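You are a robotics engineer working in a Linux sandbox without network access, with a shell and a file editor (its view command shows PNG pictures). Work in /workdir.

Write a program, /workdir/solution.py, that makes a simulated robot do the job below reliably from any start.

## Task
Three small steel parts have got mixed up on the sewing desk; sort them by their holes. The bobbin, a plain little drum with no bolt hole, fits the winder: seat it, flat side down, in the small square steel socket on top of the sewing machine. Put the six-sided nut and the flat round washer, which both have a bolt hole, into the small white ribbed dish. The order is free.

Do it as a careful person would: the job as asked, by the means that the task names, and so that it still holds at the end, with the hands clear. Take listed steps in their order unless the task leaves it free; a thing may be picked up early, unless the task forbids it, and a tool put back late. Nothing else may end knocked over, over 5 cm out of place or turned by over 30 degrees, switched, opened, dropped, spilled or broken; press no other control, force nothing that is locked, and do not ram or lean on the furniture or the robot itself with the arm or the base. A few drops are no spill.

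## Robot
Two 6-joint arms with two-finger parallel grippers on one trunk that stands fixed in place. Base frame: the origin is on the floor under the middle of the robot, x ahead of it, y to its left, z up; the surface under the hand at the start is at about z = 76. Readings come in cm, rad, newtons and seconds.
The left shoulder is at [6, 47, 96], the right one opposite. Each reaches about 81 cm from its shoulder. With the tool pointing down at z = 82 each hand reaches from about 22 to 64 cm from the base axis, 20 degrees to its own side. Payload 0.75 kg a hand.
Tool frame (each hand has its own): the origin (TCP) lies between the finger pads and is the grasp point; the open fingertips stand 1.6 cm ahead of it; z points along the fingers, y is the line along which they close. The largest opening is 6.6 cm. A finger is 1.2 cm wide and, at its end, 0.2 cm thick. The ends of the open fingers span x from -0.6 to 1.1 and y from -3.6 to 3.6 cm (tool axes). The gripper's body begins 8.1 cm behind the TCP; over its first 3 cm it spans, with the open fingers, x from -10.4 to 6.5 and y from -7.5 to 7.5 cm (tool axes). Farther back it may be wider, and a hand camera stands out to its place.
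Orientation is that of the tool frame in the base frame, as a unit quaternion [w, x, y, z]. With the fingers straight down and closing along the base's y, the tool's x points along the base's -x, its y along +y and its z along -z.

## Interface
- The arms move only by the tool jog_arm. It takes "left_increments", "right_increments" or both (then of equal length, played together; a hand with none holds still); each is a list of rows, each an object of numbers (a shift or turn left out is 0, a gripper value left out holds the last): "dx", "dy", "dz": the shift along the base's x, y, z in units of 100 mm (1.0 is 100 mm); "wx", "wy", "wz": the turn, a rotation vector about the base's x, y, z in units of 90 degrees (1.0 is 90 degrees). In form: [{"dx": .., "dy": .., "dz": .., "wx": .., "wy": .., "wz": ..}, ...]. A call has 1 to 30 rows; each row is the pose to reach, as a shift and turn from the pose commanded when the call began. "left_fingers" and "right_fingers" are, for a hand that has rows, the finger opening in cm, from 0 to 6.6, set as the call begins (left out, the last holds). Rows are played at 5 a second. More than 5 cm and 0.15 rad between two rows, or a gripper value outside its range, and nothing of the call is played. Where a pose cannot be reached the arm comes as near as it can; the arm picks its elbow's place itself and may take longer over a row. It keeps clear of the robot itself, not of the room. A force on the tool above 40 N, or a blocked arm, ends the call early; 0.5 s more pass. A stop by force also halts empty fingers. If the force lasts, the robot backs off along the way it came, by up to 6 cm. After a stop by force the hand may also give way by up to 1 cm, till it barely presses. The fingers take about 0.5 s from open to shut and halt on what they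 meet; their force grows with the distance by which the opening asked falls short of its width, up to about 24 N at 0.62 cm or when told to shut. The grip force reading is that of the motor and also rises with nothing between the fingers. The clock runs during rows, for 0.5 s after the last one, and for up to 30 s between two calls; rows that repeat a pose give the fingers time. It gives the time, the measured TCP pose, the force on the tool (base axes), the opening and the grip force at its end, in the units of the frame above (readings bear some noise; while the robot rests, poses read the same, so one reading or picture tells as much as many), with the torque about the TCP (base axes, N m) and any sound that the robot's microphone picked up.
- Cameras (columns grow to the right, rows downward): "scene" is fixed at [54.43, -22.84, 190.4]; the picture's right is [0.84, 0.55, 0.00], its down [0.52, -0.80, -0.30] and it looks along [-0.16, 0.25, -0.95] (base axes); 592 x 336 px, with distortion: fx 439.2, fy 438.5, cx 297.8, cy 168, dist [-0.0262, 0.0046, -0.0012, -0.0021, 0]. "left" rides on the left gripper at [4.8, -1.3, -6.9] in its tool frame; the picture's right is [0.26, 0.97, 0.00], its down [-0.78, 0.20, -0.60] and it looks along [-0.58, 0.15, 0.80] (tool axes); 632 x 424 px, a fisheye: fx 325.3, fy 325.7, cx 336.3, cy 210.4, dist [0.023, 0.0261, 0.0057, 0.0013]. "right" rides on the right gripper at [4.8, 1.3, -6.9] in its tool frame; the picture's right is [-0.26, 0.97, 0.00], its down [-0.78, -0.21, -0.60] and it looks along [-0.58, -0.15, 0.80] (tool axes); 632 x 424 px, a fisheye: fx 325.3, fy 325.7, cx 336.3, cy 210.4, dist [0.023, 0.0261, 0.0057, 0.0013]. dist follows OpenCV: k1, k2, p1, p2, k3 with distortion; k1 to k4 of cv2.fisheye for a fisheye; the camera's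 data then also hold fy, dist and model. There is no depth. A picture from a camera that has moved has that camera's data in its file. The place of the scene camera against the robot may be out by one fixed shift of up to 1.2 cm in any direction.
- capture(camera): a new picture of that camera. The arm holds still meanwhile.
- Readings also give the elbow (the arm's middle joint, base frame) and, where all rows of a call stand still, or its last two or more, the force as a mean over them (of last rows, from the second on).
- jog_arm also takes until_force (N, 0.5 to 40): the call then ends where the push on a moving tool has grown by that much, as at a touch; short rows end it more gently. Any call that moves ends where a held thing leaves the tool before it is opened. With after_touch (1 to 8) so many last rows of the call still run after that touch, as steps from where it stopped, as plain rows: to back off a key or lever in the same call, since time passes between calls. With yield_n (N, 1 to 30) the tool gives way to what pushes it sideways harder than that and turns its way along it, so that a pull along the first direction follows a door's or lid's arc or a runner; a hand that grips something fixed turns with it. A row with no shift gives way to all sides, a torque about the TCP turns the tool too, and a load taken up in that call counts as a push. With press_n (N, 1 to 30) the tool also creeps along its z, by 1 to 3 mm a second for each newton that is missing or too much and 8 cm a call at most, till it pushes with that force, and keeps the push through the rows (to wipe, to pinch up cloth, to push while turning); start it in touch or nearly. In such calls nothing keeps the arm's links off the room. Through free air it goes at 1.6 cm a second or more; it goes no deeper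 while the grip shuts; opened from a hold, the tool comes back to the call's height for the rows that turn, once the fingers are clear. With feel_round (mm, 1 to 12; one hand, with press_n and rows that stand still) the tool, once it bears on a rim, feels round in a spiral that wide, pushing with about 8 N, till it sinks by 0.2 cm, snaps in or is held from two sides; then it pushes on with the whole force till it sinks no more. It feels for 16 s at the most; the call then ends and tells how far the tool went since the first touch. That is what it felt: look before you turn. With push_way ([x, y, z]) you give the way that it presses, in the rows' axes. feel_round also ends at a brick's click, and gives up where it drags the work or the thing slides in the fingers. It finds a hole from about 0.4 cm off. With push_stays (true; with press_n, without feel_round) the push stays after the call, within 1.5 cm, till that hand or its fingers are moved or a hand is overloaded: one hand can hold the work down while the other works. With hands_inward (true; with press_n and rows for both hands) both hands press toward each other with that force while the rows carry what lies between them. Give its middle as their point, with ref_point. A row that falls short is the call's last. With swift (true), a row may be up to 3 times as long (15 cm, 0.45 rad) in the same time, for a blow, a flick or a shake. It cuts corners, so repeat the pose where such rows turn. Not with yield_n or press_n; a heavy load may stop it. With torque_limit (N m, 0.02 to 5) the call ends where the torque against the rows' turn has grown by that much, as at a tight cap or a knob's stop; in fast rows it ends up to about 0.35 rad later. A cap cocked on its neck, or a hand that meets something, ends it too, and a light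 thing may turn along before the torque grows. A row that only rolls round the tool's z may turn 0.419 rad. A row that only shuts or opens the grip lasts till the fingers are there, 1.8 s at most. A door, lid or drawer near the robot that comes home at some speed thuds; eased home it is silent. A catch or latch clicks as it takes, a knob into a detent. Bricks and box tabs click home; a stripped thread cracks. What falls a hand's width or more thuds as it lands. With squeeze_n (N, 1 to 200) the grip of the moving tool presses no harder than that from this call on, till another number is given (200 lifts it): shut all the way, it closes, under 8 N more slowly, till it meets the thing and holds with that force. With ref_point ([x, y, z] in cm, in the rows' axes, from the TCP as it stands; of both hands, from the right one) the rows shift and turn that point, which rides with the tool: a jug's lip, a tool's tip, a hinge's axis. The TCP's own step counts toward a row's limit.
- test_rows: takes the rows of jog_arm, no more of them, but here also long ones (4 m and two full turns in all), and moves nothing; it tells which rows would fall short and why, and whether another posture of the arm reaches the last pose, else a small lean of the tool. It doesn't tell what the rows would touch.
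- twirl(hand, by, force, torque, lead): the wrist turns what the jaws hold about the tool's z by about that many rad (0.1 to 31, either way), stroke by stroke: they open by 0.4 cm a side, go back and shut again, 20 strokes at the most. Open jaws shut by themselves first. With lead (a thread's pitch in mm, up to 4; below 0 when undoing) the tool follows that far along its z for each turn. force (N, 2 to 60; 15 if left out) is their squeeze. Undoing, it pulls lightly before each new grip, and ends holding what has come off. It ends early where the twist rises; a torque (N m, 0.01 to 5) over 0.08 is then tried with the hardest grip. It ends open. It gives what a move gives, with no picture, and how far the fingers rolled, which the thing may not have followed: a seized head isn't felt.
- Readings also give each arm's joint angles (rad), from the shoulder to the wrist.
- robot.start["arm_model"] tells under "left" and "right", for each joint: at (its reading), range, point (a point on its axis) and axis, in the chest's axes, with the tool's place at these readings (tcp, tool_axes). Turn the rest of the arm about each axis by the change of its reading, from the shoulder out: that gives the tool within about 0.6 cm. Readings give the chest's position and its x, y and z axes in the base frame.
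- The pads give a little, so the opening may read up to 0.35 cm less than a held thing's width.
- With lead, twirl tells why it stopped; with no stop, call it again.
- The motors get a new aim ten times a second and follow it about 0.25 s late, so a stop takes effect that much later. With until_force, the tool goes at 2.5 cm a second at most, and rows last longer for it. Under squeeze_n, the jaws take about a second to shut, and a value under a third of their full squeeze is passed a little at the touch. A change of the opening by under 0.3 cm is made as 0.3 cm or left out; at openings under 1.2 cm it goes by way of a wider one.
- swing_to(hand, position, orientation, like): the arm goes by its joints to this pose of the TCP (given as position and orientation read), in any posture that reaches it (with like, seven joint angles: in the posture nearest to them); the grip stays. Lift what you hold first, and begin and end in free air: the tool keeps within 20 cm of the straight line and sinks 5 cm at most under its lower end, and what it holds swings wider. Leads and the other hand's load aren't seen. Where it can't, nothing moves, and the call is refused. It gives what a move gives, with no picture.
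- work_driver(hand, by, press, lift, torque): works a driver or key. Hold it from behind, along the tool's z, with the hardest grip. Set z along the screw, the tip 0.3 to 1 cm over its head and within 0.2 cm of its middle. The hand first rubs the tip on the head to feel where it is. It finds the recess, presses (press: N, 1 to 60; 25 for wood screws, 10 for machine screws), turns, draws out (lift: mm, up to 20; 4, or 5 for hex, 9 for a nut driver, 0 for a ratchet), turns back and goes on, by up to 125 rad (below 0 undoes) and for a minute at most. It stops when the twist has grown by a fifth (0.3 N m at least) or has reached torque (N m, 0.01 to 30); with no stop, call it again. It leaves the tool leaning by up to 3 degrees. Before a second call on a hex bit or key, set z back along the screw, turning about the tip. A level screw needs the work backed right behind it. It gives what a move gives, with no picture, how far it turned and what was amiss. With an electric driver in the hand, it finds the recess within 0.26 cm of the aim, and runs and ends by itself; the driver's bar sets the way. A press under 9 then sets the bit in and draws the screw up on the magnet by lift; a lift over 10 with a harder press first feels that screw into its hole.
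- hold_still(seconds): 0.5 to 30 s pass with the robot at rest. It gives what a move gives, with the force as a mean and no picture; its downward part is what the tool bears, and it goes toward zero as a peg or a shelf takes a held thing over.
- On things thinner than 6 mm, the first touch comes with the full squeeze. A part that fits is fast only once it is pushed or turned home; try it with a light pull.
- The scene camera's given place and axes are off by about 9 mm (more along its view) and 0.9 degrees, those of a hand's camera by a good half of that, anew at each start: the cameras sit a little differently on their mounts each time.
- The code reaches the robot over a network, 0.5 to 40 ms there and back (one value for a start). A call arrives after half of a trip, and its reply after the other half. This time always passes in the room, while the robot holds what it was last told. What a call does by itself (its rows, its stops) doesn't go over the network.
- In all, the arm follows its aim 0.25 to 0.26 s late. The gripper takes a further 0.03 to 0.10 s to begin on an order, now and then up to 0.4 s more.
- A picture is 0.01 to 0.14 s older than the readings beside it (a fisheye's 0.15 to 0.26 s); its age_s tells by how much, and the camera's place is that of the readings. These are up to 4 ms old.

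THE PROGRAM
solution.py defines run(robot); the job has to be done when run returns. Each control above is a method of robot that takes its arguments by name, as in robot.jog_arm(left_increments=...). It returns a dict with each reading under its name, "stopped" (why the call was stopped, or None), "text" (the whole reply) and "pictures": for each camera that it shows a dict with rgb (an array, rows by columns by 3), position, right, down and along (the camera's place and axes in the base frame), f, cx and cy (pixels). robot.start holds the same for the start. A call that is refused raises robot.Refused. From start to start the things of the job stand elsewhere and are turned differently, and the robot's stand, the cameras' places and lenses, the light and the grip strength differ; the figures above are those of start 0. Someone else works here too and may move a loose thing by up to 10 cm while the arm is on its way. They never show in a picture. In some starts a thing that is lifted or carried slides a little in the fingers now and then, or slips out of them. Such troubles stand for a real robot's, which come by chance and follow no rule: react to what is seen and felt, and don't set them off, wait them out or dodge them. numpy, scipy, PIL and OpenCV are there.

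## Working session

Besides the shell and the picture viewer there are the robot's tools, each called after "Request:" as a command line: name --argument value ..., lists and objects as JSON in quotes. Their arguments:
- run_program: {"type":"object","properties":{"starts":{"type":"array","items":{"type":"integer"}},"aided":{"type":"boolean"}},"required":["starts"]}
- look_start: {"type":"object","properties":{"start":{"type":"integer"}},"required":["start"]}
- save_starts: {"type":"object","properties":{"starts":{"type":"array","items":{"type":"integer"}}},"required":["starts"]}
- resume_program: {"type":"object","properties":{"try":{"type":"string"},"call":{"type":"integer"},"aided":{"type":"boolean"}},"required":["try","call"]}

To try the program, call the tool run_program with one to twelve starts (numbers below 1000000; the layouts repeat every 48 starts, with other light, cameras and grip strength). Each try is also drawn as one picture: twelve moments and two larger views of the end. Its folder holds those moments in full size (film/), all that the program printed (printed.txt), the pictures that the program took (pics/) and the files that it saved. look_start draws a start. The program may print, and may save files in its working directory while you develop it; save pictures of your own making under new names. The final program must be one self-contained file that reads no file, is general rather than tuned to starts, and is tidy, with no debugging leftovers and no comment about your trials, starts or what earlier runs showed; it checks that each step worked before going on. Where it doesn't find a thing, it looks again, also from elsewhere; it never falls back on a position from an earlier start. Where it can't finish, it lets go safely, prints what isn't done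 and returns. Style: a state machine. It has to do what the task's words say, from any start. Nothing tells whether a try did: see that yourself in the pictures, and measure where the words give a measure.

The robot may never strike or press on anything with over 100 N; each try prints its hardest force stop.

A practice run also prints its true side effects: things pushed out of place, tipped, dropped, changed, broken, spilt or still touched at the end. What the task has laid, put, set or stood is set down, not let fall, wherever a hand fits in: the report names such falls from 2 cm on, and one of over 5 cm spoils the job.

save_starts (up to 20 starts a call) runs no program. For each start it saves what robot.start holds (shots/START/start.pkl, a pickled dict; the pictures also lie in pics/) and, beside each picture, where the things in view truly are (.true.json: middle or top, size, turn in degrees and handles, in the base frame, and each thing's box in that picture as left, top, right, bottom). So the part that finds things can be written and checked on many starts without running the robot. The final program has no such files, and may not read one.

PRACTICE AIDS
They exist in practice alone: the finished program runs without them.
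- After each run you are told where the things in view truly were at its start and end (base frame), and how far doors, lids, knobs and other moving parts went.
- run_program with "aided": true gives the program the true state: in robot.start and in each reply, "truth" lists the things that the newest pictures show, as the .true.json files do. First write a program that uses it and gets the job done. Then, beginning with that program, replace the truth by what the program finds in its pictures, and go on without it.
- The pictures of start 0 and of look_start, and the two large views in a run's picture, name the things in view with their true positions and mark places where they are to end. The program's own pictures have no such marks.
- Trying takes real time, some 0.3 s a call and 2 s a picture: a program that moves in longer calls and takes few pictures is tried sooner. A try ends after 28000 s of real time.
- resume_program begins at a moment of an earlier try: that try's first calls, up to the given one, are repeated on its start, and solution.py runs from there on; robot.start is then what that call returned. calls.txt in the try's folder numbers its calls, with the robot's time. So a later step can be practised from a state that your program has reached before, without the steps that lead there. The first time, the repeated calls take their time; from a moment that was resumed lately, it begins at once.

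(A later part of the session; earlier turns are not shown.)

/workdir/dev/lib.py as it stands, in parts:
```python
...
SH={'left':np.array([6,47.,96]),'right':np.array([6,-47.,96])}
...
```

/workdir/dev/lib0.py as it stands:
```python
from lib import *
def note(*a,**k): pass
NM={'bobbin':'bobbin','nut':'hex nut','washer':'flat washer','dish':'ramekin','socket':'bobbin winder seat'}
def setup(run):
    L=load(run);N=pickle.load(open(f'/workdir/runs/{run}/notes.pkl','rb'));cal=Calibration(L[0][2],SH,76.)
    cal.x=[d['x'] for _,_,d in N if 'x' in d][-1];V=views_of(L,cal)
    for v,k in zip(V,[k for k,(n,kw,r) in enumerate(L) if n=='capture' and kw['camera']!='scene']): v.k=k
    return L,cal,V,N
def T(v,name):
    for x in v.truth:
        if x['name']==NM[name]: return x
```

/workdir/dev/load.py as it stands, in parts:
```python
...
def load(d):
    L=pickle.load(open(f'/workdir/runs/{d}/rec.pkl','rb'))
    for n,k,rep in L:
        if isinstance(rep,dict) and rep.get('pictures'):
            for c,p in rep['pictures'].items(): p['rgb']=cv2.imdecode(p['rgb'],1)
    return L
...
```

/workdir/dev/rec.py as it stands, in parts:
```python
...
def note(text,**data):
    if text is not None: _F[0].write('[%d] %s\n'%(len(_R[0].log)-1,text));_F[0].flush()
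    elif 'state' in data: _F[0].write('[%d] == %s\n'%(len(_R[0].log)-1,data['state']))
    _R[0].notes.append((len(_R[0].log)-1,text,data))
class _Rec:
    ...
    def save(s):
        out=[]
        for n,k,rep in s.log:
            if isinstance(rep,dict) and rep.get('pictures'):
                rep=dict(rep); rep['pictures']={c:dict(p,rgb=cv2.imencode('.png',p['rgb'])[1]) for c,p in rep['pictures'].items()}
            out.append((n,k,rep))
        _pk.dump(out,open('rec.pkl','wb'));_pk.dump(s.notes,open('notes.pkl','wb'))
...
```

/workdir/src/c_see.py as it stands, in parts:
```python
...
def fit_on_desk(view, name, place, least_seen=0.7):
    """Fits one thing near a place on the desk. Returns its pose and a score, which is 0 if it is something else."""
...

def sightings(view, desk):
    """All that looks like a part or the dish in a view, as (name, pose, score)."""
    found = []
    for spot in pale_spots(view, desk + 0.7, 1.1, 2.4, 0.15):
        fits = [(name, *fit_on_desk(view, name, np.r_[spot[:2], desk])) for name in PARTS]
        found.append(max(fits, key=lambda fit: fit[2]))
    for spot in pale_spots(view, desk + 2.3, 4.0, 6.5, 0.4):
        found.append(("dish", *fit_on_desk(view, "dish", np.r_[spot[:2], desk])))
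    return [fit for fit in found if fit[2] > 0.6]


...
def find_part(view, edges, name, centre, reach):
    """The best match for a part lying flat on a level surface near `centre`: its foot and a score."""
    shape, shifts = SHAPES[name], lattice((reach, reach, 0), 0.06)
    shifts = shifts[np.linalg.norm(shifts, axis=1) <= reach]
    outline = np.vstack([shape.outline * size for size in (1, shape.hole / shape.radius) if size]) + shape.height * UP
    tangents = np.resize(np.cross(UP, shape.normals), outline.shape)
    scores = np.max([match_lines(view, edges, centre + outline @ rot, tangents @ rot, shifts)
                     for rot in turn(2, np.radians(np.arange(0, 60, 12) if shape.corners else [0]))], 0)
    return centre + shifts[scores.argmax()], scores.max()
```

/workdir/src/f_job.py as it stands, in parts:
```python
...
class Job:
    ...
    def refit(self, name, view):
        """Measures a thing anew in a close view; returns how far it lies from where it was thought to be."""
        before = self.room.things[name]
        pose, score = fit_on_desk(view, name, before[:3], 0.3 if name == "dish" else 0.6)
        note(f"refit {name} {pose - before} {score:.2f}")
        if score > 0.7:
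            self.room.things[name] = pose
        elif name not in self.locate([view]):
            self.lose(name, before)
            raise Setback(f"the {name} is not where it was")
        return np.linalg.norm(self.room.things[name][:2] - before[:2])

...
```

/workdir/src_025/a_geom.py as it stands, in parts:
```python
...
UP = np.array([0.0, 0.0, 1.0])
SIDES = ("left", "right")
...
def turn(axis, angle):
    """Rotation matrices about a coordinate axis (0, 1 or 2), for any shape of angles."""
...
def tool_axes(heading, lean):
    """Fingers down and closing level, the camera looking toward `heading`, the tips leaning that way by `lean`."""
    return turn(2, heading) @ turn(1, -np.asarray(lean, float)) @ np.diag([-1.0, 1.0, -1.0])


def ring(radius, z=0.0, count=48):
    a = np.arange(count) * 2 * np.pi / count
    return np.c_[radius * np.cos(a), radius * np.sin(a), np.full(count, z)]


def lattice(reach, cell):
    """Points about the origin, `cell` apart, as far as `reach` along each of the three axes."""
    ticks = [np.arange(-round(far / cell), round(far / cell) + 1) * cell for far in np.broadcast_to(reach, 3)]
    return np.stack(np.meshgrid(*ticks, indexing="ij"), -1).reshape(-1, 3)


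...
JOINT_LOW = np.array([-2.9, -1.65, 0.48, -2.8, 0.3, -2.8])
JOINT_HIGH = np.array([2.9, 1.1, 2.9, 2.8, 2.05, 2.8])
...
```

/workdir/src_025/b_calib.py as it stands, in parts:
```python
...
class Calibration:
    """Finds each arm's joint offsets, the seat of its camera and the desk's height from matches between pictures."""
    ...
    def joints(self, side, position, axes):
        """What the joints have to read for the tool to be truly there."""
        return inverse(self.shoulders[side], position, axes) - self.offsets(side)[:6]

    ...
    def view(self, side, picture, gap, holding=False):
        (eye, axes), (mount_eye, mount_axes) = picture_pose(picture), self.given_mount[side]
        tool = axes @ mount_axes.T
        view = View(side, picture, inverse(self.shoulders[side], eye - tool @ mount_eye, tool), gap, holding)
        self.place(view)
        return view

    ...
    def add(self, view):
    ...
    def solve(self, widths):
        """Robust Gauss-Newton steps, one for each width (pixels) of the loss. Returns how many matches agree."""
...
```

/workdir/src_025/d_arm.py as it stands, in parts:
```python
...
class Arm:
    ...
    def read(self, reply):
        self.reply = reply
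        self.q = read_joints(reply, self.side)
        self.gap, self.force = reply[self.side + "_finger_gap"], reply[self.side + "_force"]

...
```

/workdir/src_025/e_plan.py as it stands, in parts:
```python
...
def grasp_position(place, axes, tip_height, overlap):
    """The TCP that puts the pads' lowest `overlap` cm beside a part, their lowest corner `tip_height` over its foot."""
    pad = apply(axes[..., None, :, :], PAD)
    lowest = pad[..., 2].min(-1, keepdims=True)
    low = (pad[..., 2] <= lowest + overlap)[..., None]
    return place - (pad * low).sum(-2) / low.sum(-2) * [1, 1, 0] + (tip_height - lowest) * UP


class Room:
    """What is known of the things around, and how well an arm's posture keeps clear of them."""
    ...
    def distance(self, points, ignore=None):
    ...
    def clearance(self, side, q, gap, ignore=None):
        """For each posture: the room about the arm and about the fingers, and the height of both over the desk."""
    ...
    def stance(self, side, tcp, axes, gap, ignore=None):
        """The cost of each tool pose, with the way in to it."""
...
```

View /workdir/pics/m0.png

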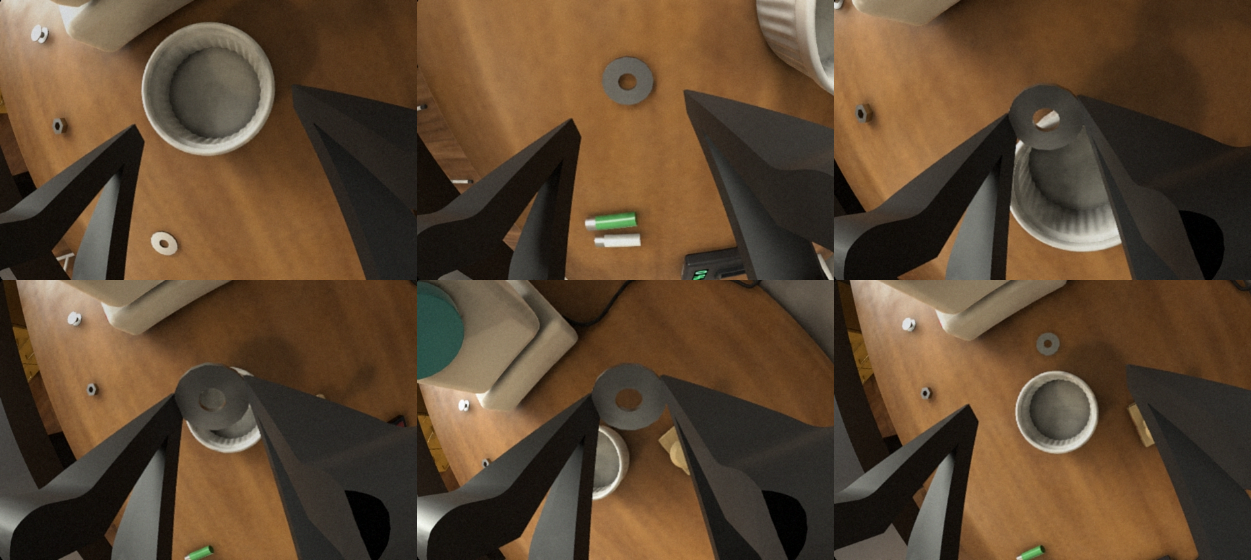

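```bash
cd /workdir && cat src/a_geom.py | sed -n 12,200p; sed -n 1,46p src/b_calib.py; sed -n 119,130p src/b_calib.py; grep -l "dish is not where" runs/0*/notes.txt | tr '\n' ' '; cat dev/lib.py
```

```text
from scipy.sparse.csgraph import dijkstra
from scipy.spatial.transform import Rotation

UP = np.array([0.0, 0.0, 1.0])
SIDES = ("left", "right")


# ---------------------------------------------------------------- geometry

def turn(axis, angle):
    """Rotation matrices about a coordinate axis (0, 1 or 2), for any shape of angles."""
    angle = np.asarray(angle, float)
    i, j = (axis + 1) % 3, (axis + 2) % 3
    m = np.zeros(angle.shape + (3, 3))
    m[..., axis, axis] = 1
    m[..., i, i] = m[..., j, j] = np.cos(angle)
    m[..., j, i] = np.sin(angle)
    m[..., i, j] = -np.sin(angle)
    return m


def apply(rot, vec):
    return np.einsum("...ij,...j->...i", rot, vec)


def unit(vec):
    return vec / np.maximum(np.linalg.norm(vec, axis=-1, keepdims=True), 1e-9)


def tool_axes(heading, lean):
    """Fingers down and closing level, the camera looking toward `heading`, the tips leaning that way by `lean`."""
    return turn(2, heading) @ turn(1, -np.asarray(lean, float)) @ np.diag([-1.0, 1.0, -1.0])


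def ring(radius, z=0.0, count=48):
    a = np.arange(count) * 2 * np.pi / count
    return np.c_[radius * np.cos(a), radius * np.sin(a), np.full(count, z)]


def lattice(reach, cell):
    """Points about the origin, `cell` apart, as far as `reach` along each of the three axes."""
    ticks = [np.arange(-round(far / cell), round(far / cell) + 1) * cell for far in np.broadcast_to(reach, 3)]
    return np.stack(np.meshgrid(*ticks, indexing="ij"), -1).reshape(-1, 3)


def box_points(low, high, spacing=2.5):
    """Points over the faces of a box."""
    ticks = [np.linspace(a, b, int(np.ceil((b - a) / spacing)) + 1) for a, b in zip(low, high)]
    points = np.stack(np.meshgrid(*ticks), -1).reshape(-1, 3)
    return points[(np.isclose(points, low) | np.isclose(points, high)).any(1)]


def box_distance(points, low, high):
    d = np.maximum(np.asarray(low) - points, points - np.asarray(high))
    return np.linalg.norm(np.maximum(d, 0), axis=-1) + np.minimum(d.max(-1), 0)


# ---------------------------------------------------------------- the robot's build (cm, rad)

SHOULDER = {"left": np.array([6.0, 47.0, 96.0]), "right": np.array([6.0, -47.0, 96.0])}
UPPER_ARM = np.array([5.955, 0.0, 30.0])
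FOREARM = 30.0
WRIST_TO_TCP = 19.974
JOINT_LOW = np.array([-2.9, -1.65, 0.48, -2.8, 0.3, -2.8])
JOINT_HIGH = np.array([2.9, 1.1, 2.9, 2.8, 2.05, 2.8])
JOINT_WEIGHT = np.array([1.0, 1.0, 0.8, 0.4, 0.5, 0.3])
LINK_RADIUS = 4.5
JOINT_SENSE = {"left": np.array([-1, 1, 1, -1, 1, -1]), "right": np.ones(6)}
WIDE_OPEN, FULL_SQUEEZE = 6.6, 200
TIP_X, TIP_Z = (-0.25, 0.8), 1.55
# Sections of a finger from its tip back: z, x from, x to, inner and outer face beyond half the opening.
FINGER = np.array([(TIP_Z, *TIP_X, 0.0, 0.25), (0.0, -0.7, 1.15, 0.1, 0.9), (-2.0, -1.5, 1.7, 0.25, 1.9),
                   (-4.0, -2.3, 2.4, 0.4, 2.6), (-5.7, -2.8, 3.1, 0.5, 2.8)])
PAD = np.vstack([np.linspace((FINGER[1, 1], 0, 0), (TIP_X[0], 0, TIP_Z), 30),
                 np.linspace((TIP_X[0], 0, TIP_Z), (TIP_X[1], 0, TIP_Z), 20),
                 np.linspace((TIP_X[1], 0, TIP_Z), (FINGER[1, 2], 0, 0), 30)])
HAND_BODY = np.vstack([box_points((-2.5, -7.5, -10.3), (2.5, 7.5, -7.2)),
                       box_points((-4.0, -2.2, -13.5), (3.2, 2.2, -8.0)),
                       box_points((-11.2, -2.9, -13.5), (-6.0, 2.9, -8.3)),
                       box_points((4.0, -2.5, -9.5), (6.5, 2.5, -6.6)),
                       box_points((-3.6, -3.6, -22.0), (3.6, 3.6, -13.5), 4.0)])
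ROBOT_BOXES = (((-18.0, -59.0, 78.5), (17.5, 59.0, 83.4)), ((-16.0, -4.0, 83.0), (-4.0, 4.0, 200.0)))


def finger_section(z):
    return (np.interp(z, FINGER[::-1, 0], FINGER[::-1, k]) for k in range(1, 5))


def finger_points(gap, sign):
    """Corner points of one finger in the tool frame, about a centimetre apart along it."""
    z = np.linspace(FINGER[-1, 0], FINGER[0, 0], 9)
    x0, x1, inner, outer = finger_section(z)
    return np.vstack([np.c_[x, sign * (gap / 2 + y), z] for x in (x0, x1) for y in (inner, outer)])


def finger_distance(points, gap):
    """About how far points in the tool frame lie from the fingers."""
    x, y, z = np.moveaxis(points, -1, 0)
    x0, x1, inner, outer = finger_section(z)
    return np.max([x0 - x, x - x1, inner + gap / 2 - np.abs(y), np.abs(y) - gap / 2 - outer, z - TIP_Z], 0)


def arm_frames(shoulder, q):
    """Elbow, wrist and the frames after each of the six joints."""
    q = np.asarray(q, float)
    frames = [turn(2, q[..., 0])]
    for axis, angle in ((1, q[..., 1]), (1, q[..., 2] - np.pi / 2), (0, q[..., 3]), (1, q[..., 4]), (0, q[..., 5])):
        frames.append(frames[-1] @ turn(axis, angle))
    elbow = shoulder + apply(frames[1], UPPER_ARM)
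    return elbow, elbow + FOREARM * frames[2][..., 0], frames


def forward(shoulder, q):
    _, wrist, frames = arm_frames(shoulder, q)
    return wrist + WRIST_TO_TCP * frames[5][..., 0], frames[5] @ turn(1, np.pi / 2)


def inverse(shoulder, position, axes):
    """Joint angles for a tool pose, elbow up and wrist bent down; NaN out of reach."""
    wrist = position - WRIST_TO_TCP * axes[..., 2] - shoulder
    upper, span = np.linalg.norm(UPPER_ARM), np.linalg.norm(wrist, axis=-1)
    with np.errstate(invalid="ignore"):
        lift = np.arccos((upper ** 2 + span ** 2 - FOREARM ** 2) / (2 * upper * span))
        bend = np.arccos((span ** 2 - upper ** 2 - FOREARM ** 2) / (2 * upper * FOREARM))
    kink = np.arctan2(UPPER_ARM[0], UPPER_ARM[2])
    q0 = np.arctan2(wrist[..., 1], wrist[..., 0])
    q1 = np.arccos(wrist[..., 2] / span) - lift - kink
    q2 = bend + kink
    m = np.swapaxes(turn(2, q0) @ turn(1, q1 + q2 - np.pi / 2), -1, -2) @ axes @ turn(1, -np.pi / 2)
    return np.stack([q0, q1, q2, np.arctan2(m[..., 1, 0], -m[..., 2, 0]), np.arccos(np.clip(m[..., 0, 0], -1, 1)),
                     np.arctan2(m[..., 0, 1], m[..., 0, 2])], -1)


def read_joints(reply, side):
    return np.delete(reply[side + "_joint angles"], 2) * JOINT_SENSE[side]


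def picture_pose(picture):
    axes = np.c_[picture["right"], picture["down"], picture["along"]]
    return np.array(picture["position"], float), Rotation.from_matrix(axes).as_matrix()


# ---------------------------------------------------------------- cameras and their calibration

class View:
    """A fisheye picture of a hand camera; the calibration sets its true position and axes."""

    def __init__(self, side, picture, q, gap, holding):
        self.side, self.q, self.gap, self.holding = side, q, gap, holding
        self.rgb = np.ascontiguousarray(picture["rgb"])
        self.focal = np.array([picture["f"], picture["fy"]])
        self.centre = np.array([picture["cx"], picture["cy"]])
        self.dist = np.r_[np.asarray(picture["dist"])[::-1], 1.0]
        self.position = self.axes = self.free = None

    @cached_property
    def warmth(self):
        """High on the wooden desk, low on steel and china."""
        red, _, blue = cv2.split(np.float32(self.rgb))
        return (red - blue) / (red + blue + 16)

    @cached_property
    def redness(self):
        red, green, blue = cv2.split(np.float32(self.rgb))
        return (red - 1.5 * green + 0.5 * blue) / (red + green + blue + 20)

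    @cached_property
    def brightness(self):
        return np.log(np.float32(self.rgb).mean(-1) + 10)

    @cached_property
    def strong_edges(self):
        return self.edges(0.02, 0.3)

    @cached_property
    def all_edges(self):
        return self.edges(0.01, 0.01)

    def edges(self, faint, full):
        """Per pixel, the way across the edge there as a doubled angle; its length grows from a faint to a full edge."""
        level = np.log(np.float32(self.rgb) + 10)
        across, down = (ndimage.gaussian_filter(level, (0.8, 0.8, 0), order) for order in ((0, 1, 0), (1, 0, 0)))
        xx, yy, xy = (across ** 2).mean(2), (down ** 2).mean(2), (across * down).mean(2)
        scale = (xx + yy + faint ** 2) ** 0.75 * (xx + yy + full ** 2) ** 0.25
        return np.dstack([xx - yy, 2 * xy]) / scale[..., None]

    def camera(self, side, q, x=None):
        (tcp, tool), (eye, axes) = self.tool(side, q, x), self.mount(side, x)
        return tcp + tool @ eye, tool @ axes

    def view(self, side, picture, gap, holding=False):
        (eye, axes), (mount_eye, mount_axes) = picture_pose(picture), self.given_mount[side]
        tool = axes @ mount_axes.T
        view = View(side, picture, inverse(self.shoulders[side], eye - tool @ mount_eye, tool), gap, holding)
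        self.place(view)
        return view

    def place(self, view):
runs/015_start0/notes.txt runs/015_start1/notes.txt runs/015_start15/notes.txt runs/015_start23/notes.txt runs/015_start3/notes.txt runs/015_start39/notes.txt runs/015_start5/notes.txt runs/015_start7/notes.txt runs/016_start23/notes.txt runs/016_start40/notes.txt runs/017_start13/notes.txt runs/017_start88/notes.txt import sys,glob,time,os,pickle
sys.path.insert(0,'/workdir/dev')
from load import load,truth
exec(''.join(open(f).read() for f in sorted(glob.glob('/workdir/src/*.py'))))
np.set_printoptions(precision=2,suppress=True,linewidth=200)
SH={'left':np.array([6,47.,96]),'right':np.array([6,-47.,96])}
def views_of(L,cal):
    V=[];gap={'left':6.6,'right':6.6}
    for n,k,r in L[1:]:
        if isinstance(r,dict):
            for s in SIDES: gap[s]=r.get(s+'_finger_gap',gap[s])
        if n=='capture' and k['camera']!='scene':
            v=cal.view(k['camera'],r['pictures'][k['camera']],gap[k['camera']]);v.truth=r.get('truth',[]);V.append(v)
    return V
RUNS=['009_start%d'%s for s in (1,2,3,5,8,11,14,19,23,29,34,45)]
def setup(run):
    L=load(run);cal=Calibration(L[0][2],SH,76.);cal.x=np.load(f'/workdir/runs/{run}/x.npy');V=views_of(L,cal)
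    return L,cal,V
def tr(v,name):
    for x in v.truth:
        if x['name']==name: return np.array(x.get('centre') or x.get('top'))
def grid(c,half,res):
    g=np.arange(-half,half+1e-6,res);xx,yy=np.meshgrid(g,g);return np.stack([xx+c[0],yy+c[1],0*xx+c[2]],-1)
```

```bash
cd /workdir/dev && sed -n 130,140p ../src/b_calib.py; cat > t39.py <<'EOF'
from lib0 import *
L,cal,V,N=setup('027_start119')
room=Room(cal);d=[x for _,_,x in N if 'x' in x][-1];room.machine=d['machine'];print(room.machine)
room.things={'dish':np.array([47.9,-6.8,cal.desk,0])}
def best(foot,rolls=(0,),leans=np.arange(-30,46,5),step=10):
    out=[]
    for side in SIDES:
        h,l,r=(a.ravel() for a in np.meshgrid(np.radians(np.arange(0,360,step)),np.radians(leans),np.radians(rolls)))
        ax=tool_axes(h,l)@turn(0,r);tcp=grasp_position(foot,ax,0,0.12)
        cost=room.stance(side,tcp,ax,4.6,'washer')
        q=cal.joints(side,tcp,ax);ok=np.isfinite(q).all(1)&((q>JOINT_LOW)&(q<JOINT_HIGH)).all(1)
        c=room.clearance(side,q[ok],4.6,'washer');m=np.minimum(c[0]-1,c[1]);i=m.argmax()
        out.append(f"{side} cost {cost.min():.1f} best {c[:,i]} h{np.degrees(h[ok][i]):.0f} l{np.degrees(l[ok][i]):.0f}")
    return out
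print(best(np.array([50.5,1.4,cal.desk])))
print(best(np.array([50.5,1.4,cal.desk]),leans=np.arange(-60,65,5),step=5))
for leans in (np.arange(-30,46,5),np.arange(-50,61,5)):
  for x in range(36,60,2):
    row=''
    for y in range(-16,12,1):
        f=np.array([x,y,cal.desk])
        if room.distance((f+.1*UP)[None])[0]<1.5 or np.hypot(x-47.9,y+6.8)<5: row+='#';continue
        cs=[float(s.split()[2]) for s in best(f,leans=leans,step=10)] if np.hypot(x-47.9,y+6.8)<9 or y>-3 else [0]
        row+='.' if np.isfinite(min(cs)) else 'X'
    print(x,row)
EOF
timeout 550 python t39.py
```

```text
    def place(self, view):
        """Sets a view's true pose, and the part of its picture that the fingers and their load leave free."""
        view.position, view.axes = self.camera(view.side, view.q)
        eye, axes = self.mount(view.side)
        view.free = np.ones(view.rgb.shape[:2], np.float32)
        load = np.vstack([ring(view.gap / 2 + 0.25, TIP_Z + z) for z in (-0.4, 0.4)]) + [0.3, 0, 0]
        for body in [finger_points(view.gap, -1), finger_points(view.gap, 1)] + [load] * view.holding:
            cv2.fillConvexPoly(view.free, cv2.convexHull(np.int32(view.pixels((body - eye) @ axes))), 0)
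        view.free = cv2.erode(view.free, np.ones((7, 7)), borderValue=0)

    def add(self, view):
[ 47.5   13.   101.96   0.  ]
['left cost inf best [-1.4  -0.17  1.73  0.  ] h0 l45', 'right cost inf best [ 0.61 -0.13  3.06 -0.  ] h210 l-30']
['left cost inf best [-0.89 -0.22 -3.32 -0.  ] h185 l-55', 'right cost inf best [ 0.68 -0.06  3.06 -0.  ] h215 l-30']
36 ............................
38 ............................
40 .......................#####
42 .........##...........######Traceback (most recent call last):
  File "/workdir/dev/t39.py", line 23, in <module>
    cs=[float(s.split()[2]) for s in best(f,leans=leans,step=10)] if np.hypot(x-47.9,y+6.8)<9 or y>-3 else [0]
                                     ~~~~^^^^^^^^^^^^^^^^^^^^^^^
  File "/workdir/dev/t39.py", line 12, in best
    c=room.clearance(side,q[ok],4.6,'washer');m=np.minimum(c[0]-1,c[1]);i=m.argmax()
                                                                          ~~~~~~~~^^
ValueError: attempt to get argmax of an empty sequence
```

```bash
cd /workdir/dev && cat > t39.py <<'EOF'
from lib0 import *
L,cal,V,N=setup('027_start119')
room=Room(cal);d=[x for _,_,x in N if 'x' in x][-1];room.machine=d['machine']
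room.things={'dish':np.array([47.9,-6.8,cal.desk,0])}
def best(foot,gap,leans=np.arange(-30,46,5),step=10):
    out=[-9]
    for side in SIDES:
        h,l=(a.ravel() for a in np.meshgrid(np.radians(np.arange(0,360,step)),np.radians(leans)))
        ax=tool_axes(h,l);tcp=grasp_position(foot,ax,0,0.12)
        q=cal.joints(side,tcp,ax);ok=np.isfinite(q).all(1)&((q>JOINT_LOW)&(q<JOINT_HIGH)).all(1)
        if not ok.any(): continue
        c=room.clearance(side,q[ok],gap,'washer');m=np.min([c[0]-1,c[1]-.05,c[2]-1.8],0);out.append(m.max())
    return max(out)
for gap in (4.6,3.8):
  for x in range(38,60,2):
    row=''
    for y in range(-16,12,1):
        f=np.array([x,y,cal.desk])
        if room.distance((f+.1*UP)[None])[0]<1.5 or np.hypot(x-47.9,y+6.8)<5: row+='#';continue
        m=best(f,gap) if np.hypot(x-47.9,y+6.8)<8 or y>-3 else 1
        row+='.' if m>0 else 'o' if m>-.5 else 'X'
    print(x,row)
EOF
timeout 550 python t39.py
```

```text
38 ............................
40 .......................#####
42 .........##...........######
44 .....#########......oo######
46 ....###########oo..oXX######
48 ....############ooooXX######
50 ....###########oooXXXX######
52 .....#########ooooXXXX######
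54 .......ooooooo..oXXXXX######
56 ..............ooXXXXXX######
58 ..............oXXXXXXX######
38 ............................
40 .......................#####
42 .........##...........######
44 .....#########......oo######
46 ....###########oo...XX######
48 ....############ooooXX######
50 ....###########oooXXXX######
52 .....#########ooooXXXX######
54 .......oooooooo.oXXXXX######
56 ..............ooXXXXXX######
58 ..............oXXXXXXX######
```

```bash
cd /workdir/dev && cat rp.py | head -40; grep -B1 "dish is not where" ../runs/01[5-7]*/notes.txt | grep refit | cut -c8-100
```

```text
import sys,glob,json,pickle,cv2,numpy as np
np.set_printoptions(precision=2,suppress=True,linewidth=200)
src=''.join(open(f).read() for f in sorted(glob.glob('/workdir/src/*.py')))
def note(t,**k):
    if t and 0: print(t)
exec(src)
CASES={2016:('025',(109,113,115),136,157,35),2281:('025',(108,112,114),148,189,45),2547:('025',(105,108,110),130,161,-30)}
def prepare(s):
    run,insp,lo,hi,lean=CASES[s];D=f'/workdir/runs/{run}_start{s}/pics/'
    def pic(n):
        j=json.load(open(f'{D}{n}.json'));j['rgb']=cv2.imread(f'{D}{n}.png')[...,::-1];return j
    class R: start=pickle.load(open(f'/workdir/shots/{s}/start.pkl','rb'))
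    job=Job(R);cal=job.calibration;names=sorted(f[len(D):-4] for f in glob.glob(D+'*.png'))[3:]
    try: cal.x,p=pickle.load(open(f'/tmp/rp{s}.pkl','rb'))
    except OSError:
        for n in names[:16]: cal.add(cal.view(n[4:],pic(n),6.6))
        cal.solve(np.r_[np.geomspace(30,0.7,16),[0.7]*3]);m,_=find_machine(cal.views,cal.desk+MACHINE_HEIGHT)
        vs=[cal.view('left',pic(f'{n}_left'),6.6) for n in insp];p,_=fit_socket(vs,m,1.0,.1);p,_=fit_socket(vs,p,.3,.1)
        pickle.dump((cal.x,p),open(f'/tmp/rp{s}.pkl','wb'))
    V=[]
    for n in names:
        if lo<=int(n[:3])<=hi: v=cal.view('left',pic(n),1.9);v.k=int(n[:3]);V.append(v)
    job.part='bobbin';job.arm=job.arms['left'];job.arm.gap=1.9;job.room.machine=p
    job.lean=lean_of(cal.tool('left',V[0].q)[1]);a=tool_axes(0,job.lean);job.held=-grasp_position(np.zeros(3),a,.4,.8)@a
    return job,V
if __name__=='__main__':
  for s in CASES:
    job,V=prepare(s);socket=job.room.machine.copy();arm=job.arm;print(s,socket,'lean %.0f heading %.0f'%(np.degrees(job.lean),np.degrees(np.arctan2(*(-job.calibration.tool('left',V[0].q)[1][1::-1,0])))))
    for v in V[:12]:
        arm.q=v.q;arm.look=lambda v=v:v;foot,pole=job.watch(socket)[:2]
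        print(' ',v.k,'foot',foot,'pole',pole[:2],'tcp',arm.pose[0]-job.room.machine[:3],'sock',socket[:3]-job.room.machine[:3],'held',job.held)
/015_start0/notes.txt-[56] refit dish [ 0.13 -0.11  0.   -0.  ] 0.00
/015_start0/notes.txt-[116] refit dish [ 0.02 -0.02  0.   -0.  ] 0.00
/015_start1/notes.txt-[58] refit dish [-0.01 -0.03  0.   -0.  ] 0.00
/015_start1/notes.txt-[65] refit dish [0.02 0.01 0.   0.  ] 0.00
/015_start1/notes.txt-[72] refit dish [ 0.06 -0.    0.    0.  ] 0.00
/015_start1/notes.txt-[79] refit dish [-0.  0.  0. -0.] 0.00
/015_start1/notes.txt-[86] refit dish [ 0.   -0.02  0.    0.  ] 0.00
/015_start1/notes.txt-[93] refit dish [ 0.01 -0.03  0.    0.  ] 0.00
/015_start1/notes.txt-[100] refit dish [ 0.01 -0.02  0.   -0.  ] 0.00
/015_start1/notes.txt-[107] refit dish [ 0.03 -0.    0.    0.  ] 0.00
/015_start15/notes.txt-[58] refit dish [ 0.03 -0.01  0.   -0.  ] 0.00
/015_start15/notes.txt-[122] refit dish [-0.01  0.04  0.   -0.  ] 0.00
/015_start15/notes.txt-[129] refit dish [ 0.02 -0.02  0.    0.  ] 0.00
/015_start15/notes.txt-[136] refit dish [ 0.04 -0.06  0.    0.  ] 0.00
/015_start15/notes.txt-[143] refit dish [ 0.02 -0.01  0.    0.  ] 0.00
/015_start15/notes.txt-[150] refit dish [ 0.01 -0.04  0.   -0.  ] 0.00
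/015_start15/notes.txt-[157] refit dish [-0.03 -0.03  0.   -0.  ] 0.00
/015_start15/notes.txt-[164] refit dish [ 0.03 -0.01  0.    0.  ] 0.00
/015_start15/notes.txt-[171] refit dish [ 0.01 -0.03  0.    0.  ] 0.00
/015_start23/notes.txt-[58] refit dish [ 0.11 -0.07  0.   -0.  ] 0.00
/015_start23/notes.txt-[63] refit dish [0.02 0.   0.   0.  ] 0.00
/015_start23/notes.txt-[68] refit dish [0.04 0.03 0.   0.  ] 0.00
/015_start23/notes.txt-[73] refit dish [ 0.05  0.01  0.   -0.  ] 0.00
/015_start23/notes.txt-[78] refit dish [ 0.02 -0.03  0.    0.  ] 0.00
/015_start23/notes.txt-[83] refit dish [-0.   -0.01  0.    0.  ] 0.00
/015_start23/notes.txt-[88] refit dish [0.02 0.01 0.   0.  ] 0.00
/015_start23/notes.txt-[93] refit dish [ 0.03 -0.07  0.    0.  ] 0.00
/015_start3/notes.txt-[86] refit dish [-0.02 -0.04 -0.    0.  ] 0.00
/015_start3/notes.txt-[93] refit dish [-0.03 -0.03 -0.   -0.  ] 0.00
/015_start3/notes.txt-[100] refit dish [-0.04 -0.05 -0.   -0.  ] 0.00
/015_start3/notes.txt-[107] refit dish [-0.    0.01 -0.    0.  ] 0.00
/015_start3/notes.txt-[114] refit dish [ 0.01 -0.02 -0.   -0.  ] 0.00
/015_start3/notes.txt-[121] refit dish [-0.05 -0.   -0.    0.  ] 0.00
/015_start3/notes.txt-[128] refit dish [-0.01  0.   -0.    0.  ] 0.00
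/015_start3/notes.txt-[135] refit dish [-0.03 -0.05 -0.   -0.  ] 0.00
/015_start39/notes.txt-[59] refit dish [-0.21 -0.18  0.   -0.  ] 0.00
/015_start39/notes.txt-[68] refit dish [-0.17 -0.15  0.   -0.  ] 0.00
/015_start39/notes.txt-[135] refit dish [ 0.   -0.04  0.   -0.  ] 0.00
/015_start39/notes.txt-[142] refit dish [ 0.01 -0.05  0.   -0.  ] 0.00
/015_start39/notes.txt-[149] refit dish [0.02 0.   0.   0.  ] 0.00
/015_start39/notes.txt-[156] refit dish [ 0.03 -0.03  0.    0.  ] 0.00
/015_start39/notes.txt-[163] refit dish [ 0.06 -0.06  0.   -0.  ] 0.00
/015_start39/notes.txt-[170] refit dish [ 0.02 -0.01  0.   -0.  ] 0.00
/015_start39/notes.txt-[177] refit dish [-0.01 -0.04  0.   -0.  ] 0.00
/015_start39/notes.txt-[184] refit dish [ 0.12  0.03  0.   -0.  ] 0.00
/015_start5/notes.txt-[57] refit dish [ 0. -0. -0.  0.] 0.00
/015_start5/notes.txt-[102] refit dish [-0.   -0.02 -0.    0.  ] 0.00
/015_start5/notes.txt-[137] refit dish [-0.01 -0.18  0.   -0.  ] 0.00
/015_start5/notes.txt-[146] refit dish [-0.02 -0.01 -0.   -0.  ] 0.00
/015_start5/notes.txt-[155] refit dish [ 0.   -0.05 -0.    0.  ] 0.00
/015_start5/notes.txt-[164] refit dish [-0.02 -0.03 -0.   -0.  ] 0.00
/015_start5/notes.txt-[173] refit dish [-0.02 -0.02 -0.    0.  ] 0.00
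/015_start5/notes.txt-[182] refit dish [-0.   -0.01 -0.    0.  ] 0.00
/015_start7/notes.txt-[58] refit dish [ 0.   -0.03  0.    0.  ] 0.00
/015_start7/notes.txt-[95] refit dish [-0.02  0.    0.    0.  ] 0.00
/015_start7/notes.txt-[102] refit dish [-0.01  0.    0.    0.  ] 0.00
/015_start7/notes.txt-[109] refit dish [-0.01 -0.02  0.    0.  ] 0.00
/015_start7/notes.txt-[116] refit dish [-0.03 -0.03  0.    0.  ] 0.00
/015_start7/notes.txt-[123] refit dish [-0.04 -0.01  0.    0.  ] 0.00
/015_start7/notes.txt-[130] refit dish [-0.01 -0.    0.    0.  ] 0.00
/015_start7/notes.txt-[137] refit dish [-0.02 -0.01  0.    0.  ] 0.00
/015_start7/notes.txt-[144] refit dish [-0.02 -0.02  0.   -0.  ] 0.00
/016_start23/notes.txt-[83] refit dish [-0.   -0.02 -0.    0.  ] 0.00
/016_start40/notes.txt-[53] refit dish [ 0.57 -0.26  0.    0.  ] 0.00
/016_start40/notes.txt-[102] refit dish [-0.05 -0.02  0.   -0.  ] 0.00
/017_start13/notes.txt-[53] refit dish [ 0.41  0.23 -0.   -0.  ] -0.00
/017_start88/notes.txt-[50] refit dish [ 0.67  0.45 -0.    0.  ] 0.00
```

```bash
cd /workdir/dev && cat > t40.py <<'EOF'
from lib0 import *
import json
def wide(view,before,method):
    if method==0:
        place,_=find_part(view,view.strong_edges*view.free[...,None],'dish',before,10.0)
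        return fit_on_desk(view,'dish',place,0.3)
    offs=lattice((10,10,0),2.5);offs=offs[np.linalg.norm(offs,axis=1)<=10.1]
    return max((fit_on_desk(view,'dish',before+o,0.3) for o in offs),key=lambda f:f[1])
def show(tag,v,before,true):
    o=tag
    for m in (0,1):
        t=time.time();p,s=wide(v,before,m);o+=f' | err {np.linalg.norm(p[:2]-true[:2]):.1f} s{s:.2f} {time.time()-t:.1f}s'
    print(o,f'moved {np.linalg.norm(before[:2]-true[:2]):.1f}')
D='/workdir/runs/029_start3527/pics/'
def pic(n):
    j=json.load(open(f'{D}{n}.json'));j['rgb']=cv2.imread(f'{D}{n}.png')[...,::-1];return j
cal=Calibration(pickle.load(open('/workdir/shots/3527/start.pkl','rb')),SH,76.);names=sorted(f[len(D):-4] for f in glob.glob(D+'*.png'))[3:]
try: cal.x=np.load('/tmp/x3527.npy')
except OSError:
    for n in names[:16]: cal.add(cal.view(n[4:],pic(n),6.6))
    cal.solve(np.r_[np.geomspace(30,0.7,16),[0.7]*3]);np.save('/tmp/x3527.npy',cal.x)
for n in ('090','092','094'): show(n,cal.view('right',pic(n+'_right'),2.7,True),np.array([48.1,-.9,cal.desk]),np.array([47.9,-6.8]))
rng=np.random.default_rng(0)
for run in ['016_start40','017_start13','017_start88']+[d[14:] for d in sorted(glob.glob('/workdir/runs/027*'))[:5]]:
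    L,cal,V,N=setup(run);ks=[k+1 for k,t,x in N if x.get('state')=='deliver'];first=[x['things'] for _,_,x in N if 'things' in x][0]['dish']
    for v in V:
        if v.k in ks[:2]:
            w=cal.view(v.side,L[v.k][2]['pictures'][v.side],v.gap,True);true=np.array([T(u,'dish') for u in V if u.k>=v.k and T(u,'dish')][0]['centre'])
            before=first[:3].copy()
            if np.linalg.norm(before[:2]-true[:2])<2: a=rng.uniform(0,6.3);before+=rng.uniform(3,9.5)*np.array([np.cos(a),np.sin(a),0]);tag='fake'
            else: tag='REAL'
            show(f'{run} {v.k} {tag}',w,before,true)
EOF
echo
```

```text
(no output)
```

Request:
save_starts --starts '[3527]'

```text
shots/3527: start.pkl, pics/000_scene.true.json, pics/000_right.true.json, pics/000_left.true.json
```

```bash
cd /workdir/dev && timeout 550 python t40.py
```

```text
Traceback (most recent call last):
  File "/workdir/dev/t40.py", line 22, in <module>
    for n in ('090','092','094'): show(n,cal.view('right',pic(n+'_right'),2.7,True),np.array([48.1,-.9,cal.desk]),np.array([47.9,-6.8]))
                                  ~~~~^^^^^^^^^^^^^^^^^^^^^^^^^^^^^^^^^^^^^^^^^^^^^^^^^^^^^^^^^^^^^^^^^^^^^^^^^^^^^^^^^^^^^^^^^^^^^^^^^^
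  File "/workdir/dev/t40.py", line 12, in show
    t=time.time();p,s=wide(v,before,m);o+=f' | err {np.linalg.norm(p[:2]-true[:2]):.1f} s{s:.2f} {time.time()-t:.1f}s'
                      ~~~~^^^^^^^^^^^^
  File "/workdir/dev/t40.py", line 5, in wide
    place,_=find_part(view,view.strong_edges*view.free[...,None],'dish',before,10.0)
            ~~~~~~~~~^^^^^^^^^^^^^^^^^^^^^^^^^^^^^^^^^^^^^^^^^^^^^^^^^^^^^^^^^^^^^^^
  File "<string>", line 620, in find_part
  File "<string>", line 563, in match_lines
  File "<string>", line 220, in sample
  File "<string>", line 225, in pick
cv2.error: OpenCV(4.12.0) /io/opencv/modules/imgproc/src/imgwarp.cpp:1713: error: (-215:Assertion failed) dst.cols < SHRT_MAX && dst.rows < SHRT_MAX && src.cols < SHRT_MAX && src.rows < SHRT_MAX in function 'remap'
```

```bash
cd /workdir && sed -i 's/shape, shifts = SHAPES\[name\], lattice((reach, reach, 0), 0.06)/shape, shifts = SHAPES[name], lattice((reach, reach, 0), max(0.06, reach \/ 80))/' src/c_see.py && cd dev && timeout 550 python t40.py
```

```text
090 | err 0.2 s0.00 0.2s | err 11.4 s-0.00 0.1s moved 5.9
092 | err 0.1 s0.00 0.1s | err 11.9 s-0.00 0.1s moved 5.9
094 | err 0.2 s0.89 0.1s | err 0.2 s0.89 0.1s moved 5.9
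016_start40 53 REAL | err 0.5 s0.00 0.1s | err 17.0 s-0.00 0.1s moved 7.6
016_start40 77 REAL | err 0.5 s0.98 0.1s | err 0.5 s0.98 0.2s moved 7.6
017_start13 53 REAL | err 0.8 s0.00 0.1s | err 15.0 s0.00 0.1s moved 6.1
017_start13 65 REAL | err 0.8 s0.98 0.1s | err 0.8 s0.98 0.1s moved 6.1
017_start88 50 REAL | err 0.2 s0.00 0.1s | err 15.5 s-0.00 0.1s moved 6.6
017_start88 58 REAL | err 0.5 s0.96 0.1s | err 0.5 s0.96 0.1s moved 6.6
027_start112 51 fake | err 0.7 s0.99 0.1s | err 0.7 s0.99 0.1s moved 4.0
027_start112 72 fake | err 0.8 s0.98 0.1s | err 0.8 s0.98 0.1s moved 3.8
027_start114 53 fake | err 0.8 s0.96 0.2s | err 0.8 s0.96 0.1s moved 8.9
027_start114 75 fake | err 0.6 s0.97 0.1s | err 0.6 s0.97 0.1s moved 8.6
027_start119 50 fake | err 0.1 s0.98 0.1s | err 0.1 s0.98 0.1s moved 9.1
027_start119 74 fake | err 0.1 s0.98 0.1s | err 0.1 s0.98 0.1s moved 2.7
027_start1274 51 fake | err 0.3 s0.96 0.1s | err 0.3 s0.96 0.1s moved 3.4
027_start1274 71 fake | err 0.3 s0.88 0.1s | err 0.3 s0.88 0.1s moved 4.3
027_start132 51 fake | err 10.4 s0.00 0.1s | err 0.4 s0.98 0.1s moved 6.0
027_start132 70 fake | err 0.3 s0.99 0.1s | err 0.3 s0.99 0.1s moved 6.5
```

```bash
cd /workdir/dev && python - <<'EOF'
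s=open('t40.py').read()
a=s.index('def wide');b=s.index("D='/workdir")
s=s[:a]+'''def wide(view,before,least,edges):
    place,m=find_part(view,getattr(view,edges)*view.free[...,None],'dish',before,10.0)
    return (*fit_on_desk(view,'dish',place,least),m)
def show(tag,v,before,true):
    o=tag
    for least,e in ((0.1,'strong_edges'),(0.2,'strong_edges'),(0.1,'all_edges')):
        p,s,m=wide(v,before,least,e);o+=f' | err {np.linalg.norm(p[:2]-true[:2]):.1f} s{s:.2f} m{m:.2f}'
    fp=max(wide(v,np.r_[true[:2],before[2]]+d,0.1,'strong_edges')[1] for d in ring(16,count=8))
    print(o,f'false {fp:.2f}')
'''+s[b:]
open('t40.py','w').write(s)
EOF
timeout 550 python t40.py
```

```text
090 | err 0.2 s1.00 m0.18 | err 0.2 s1.00 m0.18 | err 0.2 s1.00 m0.23 false 0.00
092 | err 0.1 s0.99 m0.24 | err 0.1 s0.99 m0.24 | err 0.1 s0.99 m0.30 false 0.00
094 | err 0.2 s0.89 m0.23 | err 0.2 s0.89 m0.23 | err 0.2 s0.89 m0.34 false 0.00
016_start40 53 REAL | err 0.5 s0.97 m0.28 | err 0.5 s0.97 m0.28 | err 0.5 s0.97 m0.40 false -0.00
016_start40 77 REAL | err 0.5 s0.98 m0.46 | err 0.5 s0.98 m0.46 | err 0.5 s0.98 m0.64 false -0.00
017_start13 53 REAL | err 0.8 s0.98 m0.24 | err 0.8 s0.98 m0.24 | err 0.8 s0.98 m0.37 false 0.00
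017_start13 65 REAL | err 0.8 s0.98 m0.35 | err 0.8 s0.98 m0.35 | err 0.8 s0.98 m0.54 false 0.87
017_start88 50 REAL | err 0.2 s0.65 m0.20 | err 0.2 s0.65 m0.20 | err 0.2 s0.65 m0.31 false -0.00
017_start88 58 REAL | err 0.5 s0.96 m0.36 | err 0.5 s0.96 m0.36 | err 0.5 s0.96 m0.59 false -0.00
027_start112 51 fake | err 0.7 s0.99 m0.48 | err 0.7 s0.99 m0.48 | err 0.7 s0.99 m0.64 false -0.00
027_start112 72 fake | err 0.8 s0.98 m0.27 | err 0.8 s0.98 m0.27 | err 0.8 s0.98 m0.44 false 0.00
027_start114 53 fake | err 0.8 s0.96 m0.32 | err 0.8 s0.96 m0.32 | err 0.8 s0.96 m0.48 false 0.00
027_start114 75 fake | err 0.6 s0.97 m0.19 | err 0.6 s0.97 m0.19 | err 0.6 s0.97 m0.30 false 0.00
027_start119 50 fake | err 0.1 s0.98 m0.35 | err 0.1 s0.98 m0.35 | err 0.1 s0.98 m0.60 false 0.45
027_start119 74 fake | err 0.1 s0.98 m0.40 | err 0.1 s0.98 m0.40 | err 0.1 s0.98 m0.59 false 0.50
027_start1274 51 fake | err 0.3 s0.96 m0.43 | err 0.3 s0.96 m0.43 | err 0.3 s0.96 m0.63 false -0.00
027_start1274 71 fake | err 0.3 s0.88 m0.28 | err 0.3 s0.88 m0.28 | err 0.3 s0.88 m0.49 false -0.00
027_start132 51 fake | err 10.4 s0.00 m0.19 | err 10.4 s0.00 m0.19 | err 10.4 s0.00 m0.33 false 0.00
027_start132 70 fake | err 0.3 s0.99 m0.36 | err 0.3 s0.99 m0.36 | err 0.3 s0.99 m0.47 false -0.00
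```

```bash
cd /workdir && cp src_025/c_see.py /tmp/c_old.py && sed -i 's/lattice((reach, reach, 0), max(0.06, reach \/ 80))/lattice((reach, reach, 0), 0.06)/' src/c_see.py && cd dev && python - <<'EOF'
s=open('t40.py').read()
a=s.index('def wide');b=s.index("D='/workdir")
s=s[:a]+'''def show(tag,v,before,true):
    o=tag
    for least in (0.1,0.2):
        fits=[fit_on_desk(v,'dish',before+d,least) for d in lattice((10,10,0),2.5)]
        p,s=max(fits,key=lambda f:f[1]);o+=f' | err {np.linalg.norm(p[:2]-true[:2]):.1f} s{s:.2f} n{sum(f[1]>.85 for f in fits)}'
        fits=[fit_on_desk(v,'dish',np.r_[true[:2],before[2]]+d,least) for d in lattice((20,20,0),2.5)]
        o+=' false %.2f'%max(f[1] for f in fits if np.linalg.norm(f[0][:2]-true[:2])>1.5)
    print(o)
'''+s[b:]
open('t40.py','w').write(s)
EOF
timeout 550 python t40.py
```

```text
090 | err 0.2 s1.00 n3 false 0.38 | err 0.2 s1.00 n3 false 0.00
092 | err 0.1 s0.99 n3 false 0.59 | err 0.1 s0.99 n3 false 0.59
094 | err 0.2 s0.89 n3 false 0.00 | err 0.2 s0.89 n3 false 0.00
016_start40 53 REAL | err 0.5 s0.97 n4 false 0.44 | err 0.5 s0.97 n4 false 0.44
016_start40 77 REAL | err 0.5 s0.98 n4 false 0.92 | err 0.5 s0.98 n4 false 0.55
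017_start13 53 REAL | err 0.8 s0.98 n2 false 0.40 | err 0.8 s0.98 n2 false 0.40
017_start13 65 REAL | err 0.8 s0.98 n3 false 0.87 | err 0.8 s0.98 n3 false 0.87
017_start88 50 REAL | err 0.2 s0.65 n0 false 0.71 | err 0.2 s0.65 n0 false 0.71
017_start88 58 REAL | err 0.5 s0.96 n3 false 0.61 | err 0.5 s0.96 n3 false 0.48
027_start112 51 fake | err 0.7 s0.99 n3 false 0.63 | err 0.7 s0.99 n3 false 0.40
027_start112 72 fake | err 0.8 s0.98 n3 false 0.94 | err 0.8 s0.98 n3 false 0.36
027_start114 53 fake | err 0.8 s0.96 n2 false 0.33 | err 0.8 s0.96 n2 false 0.33
027_start114 75 fake | err 0.6 s0.97 n3 false 0.80 | err 0.6 s0.97 n3 false 0.80
027_start119 50 fake | err 0.1 s0.98 n3 false 0.63 | err 0.1 s0.98 n3 false 0.44
027_start119 74 fake | err 0.1 s0.98 n3 false 0.53 | err 0.1 s0.98 n3 false 0.51
027_start1274 51 fake | err 0.3 s0.96 n2 false 0.88 | err 0.3 s0.96 n2 false 0.35
027_start1274 71 fake | err 0.3 s0.88 n2 false 0.00 | err 0.3 s0.88 n2 false 0.00
027_start132 51 fake | err 0.4 s0.98 n2 false 0.75 | err 0.4 s0.98 n2 false 0.75
027_start132 70 fake | err 0.3 s0.99 n4 false 0.00 | err 0.3 s0.99 n4 false 0.00
```

```bash
cd /workdir && python - <<'EOF'
p='src/c_see.py';s=open(p).read()
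s=s.replace('''def sightings(view, desk):''','''def fit_moved_dish(view, place):
    """Fits the dish up to 10 cm from a place, also if the hand hides most of it. The score is 0 unless it is sure."""
    fits = [fit_on_desk(view, "dish", place + shift, 0.2) for shift in lattice((10, 10, 0), 2.5)]
    pose, score = max(fits, key=lambda fit: fit[1])
    return pose, score * (score > 0.88)


def sightings(view, desk):''')
open(p,'w').write(s)
p='src/f_job.py';s=open(p).read()
s=s.replace('''        note(f"refit {name} {pose - before} {score:.2f}")
''','''        if name == "dish" and score <= 0.7:
            pose, score = fit_moved_dish(view, before[:3])
            note("wide")
        note(f"refit {name} {pose - before} {score:.2f}")
''')
open(p,'w').write(s)
EOF
diff src_025/c_see.py src/c_see.py; ./build.sh dev/rec.py
```

```text
159a160,166
> def fit_moved_dish(view, place):
>     """Fits the dish up to 10 cm from a place, also if the hand hides most of it. The score is 0 unless it is sure."""
>     fits = [fit_on_desk(view, "dish", place + shift, 0.2) for shift in lattice((10, 10, 0), 2.5)]
>     pose, score = max(fits, key=lambda fit: fit[1])
>     return pose, score * (score > 0.88)
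> 
> 
258a266,273
> 
> 
> def gauge_bobbin(view, middle):
>     """The shift along the line of sight that gives an upright bobbin at `middle` its size in the picture."""
>     sight, shifts = view.sight_axes(middle), lattice((0.08, 0.08, 0.2), 0.01) * [1, 1, 3.5]
>     points, tangents = bobbin_lines(view.position - middle, UP)
>     match = match_lines(view, view.strong_edges, middle + points, tangents, shifts @ sight)
>     return shifts[match.argmax(), 2] * sight[2]
```

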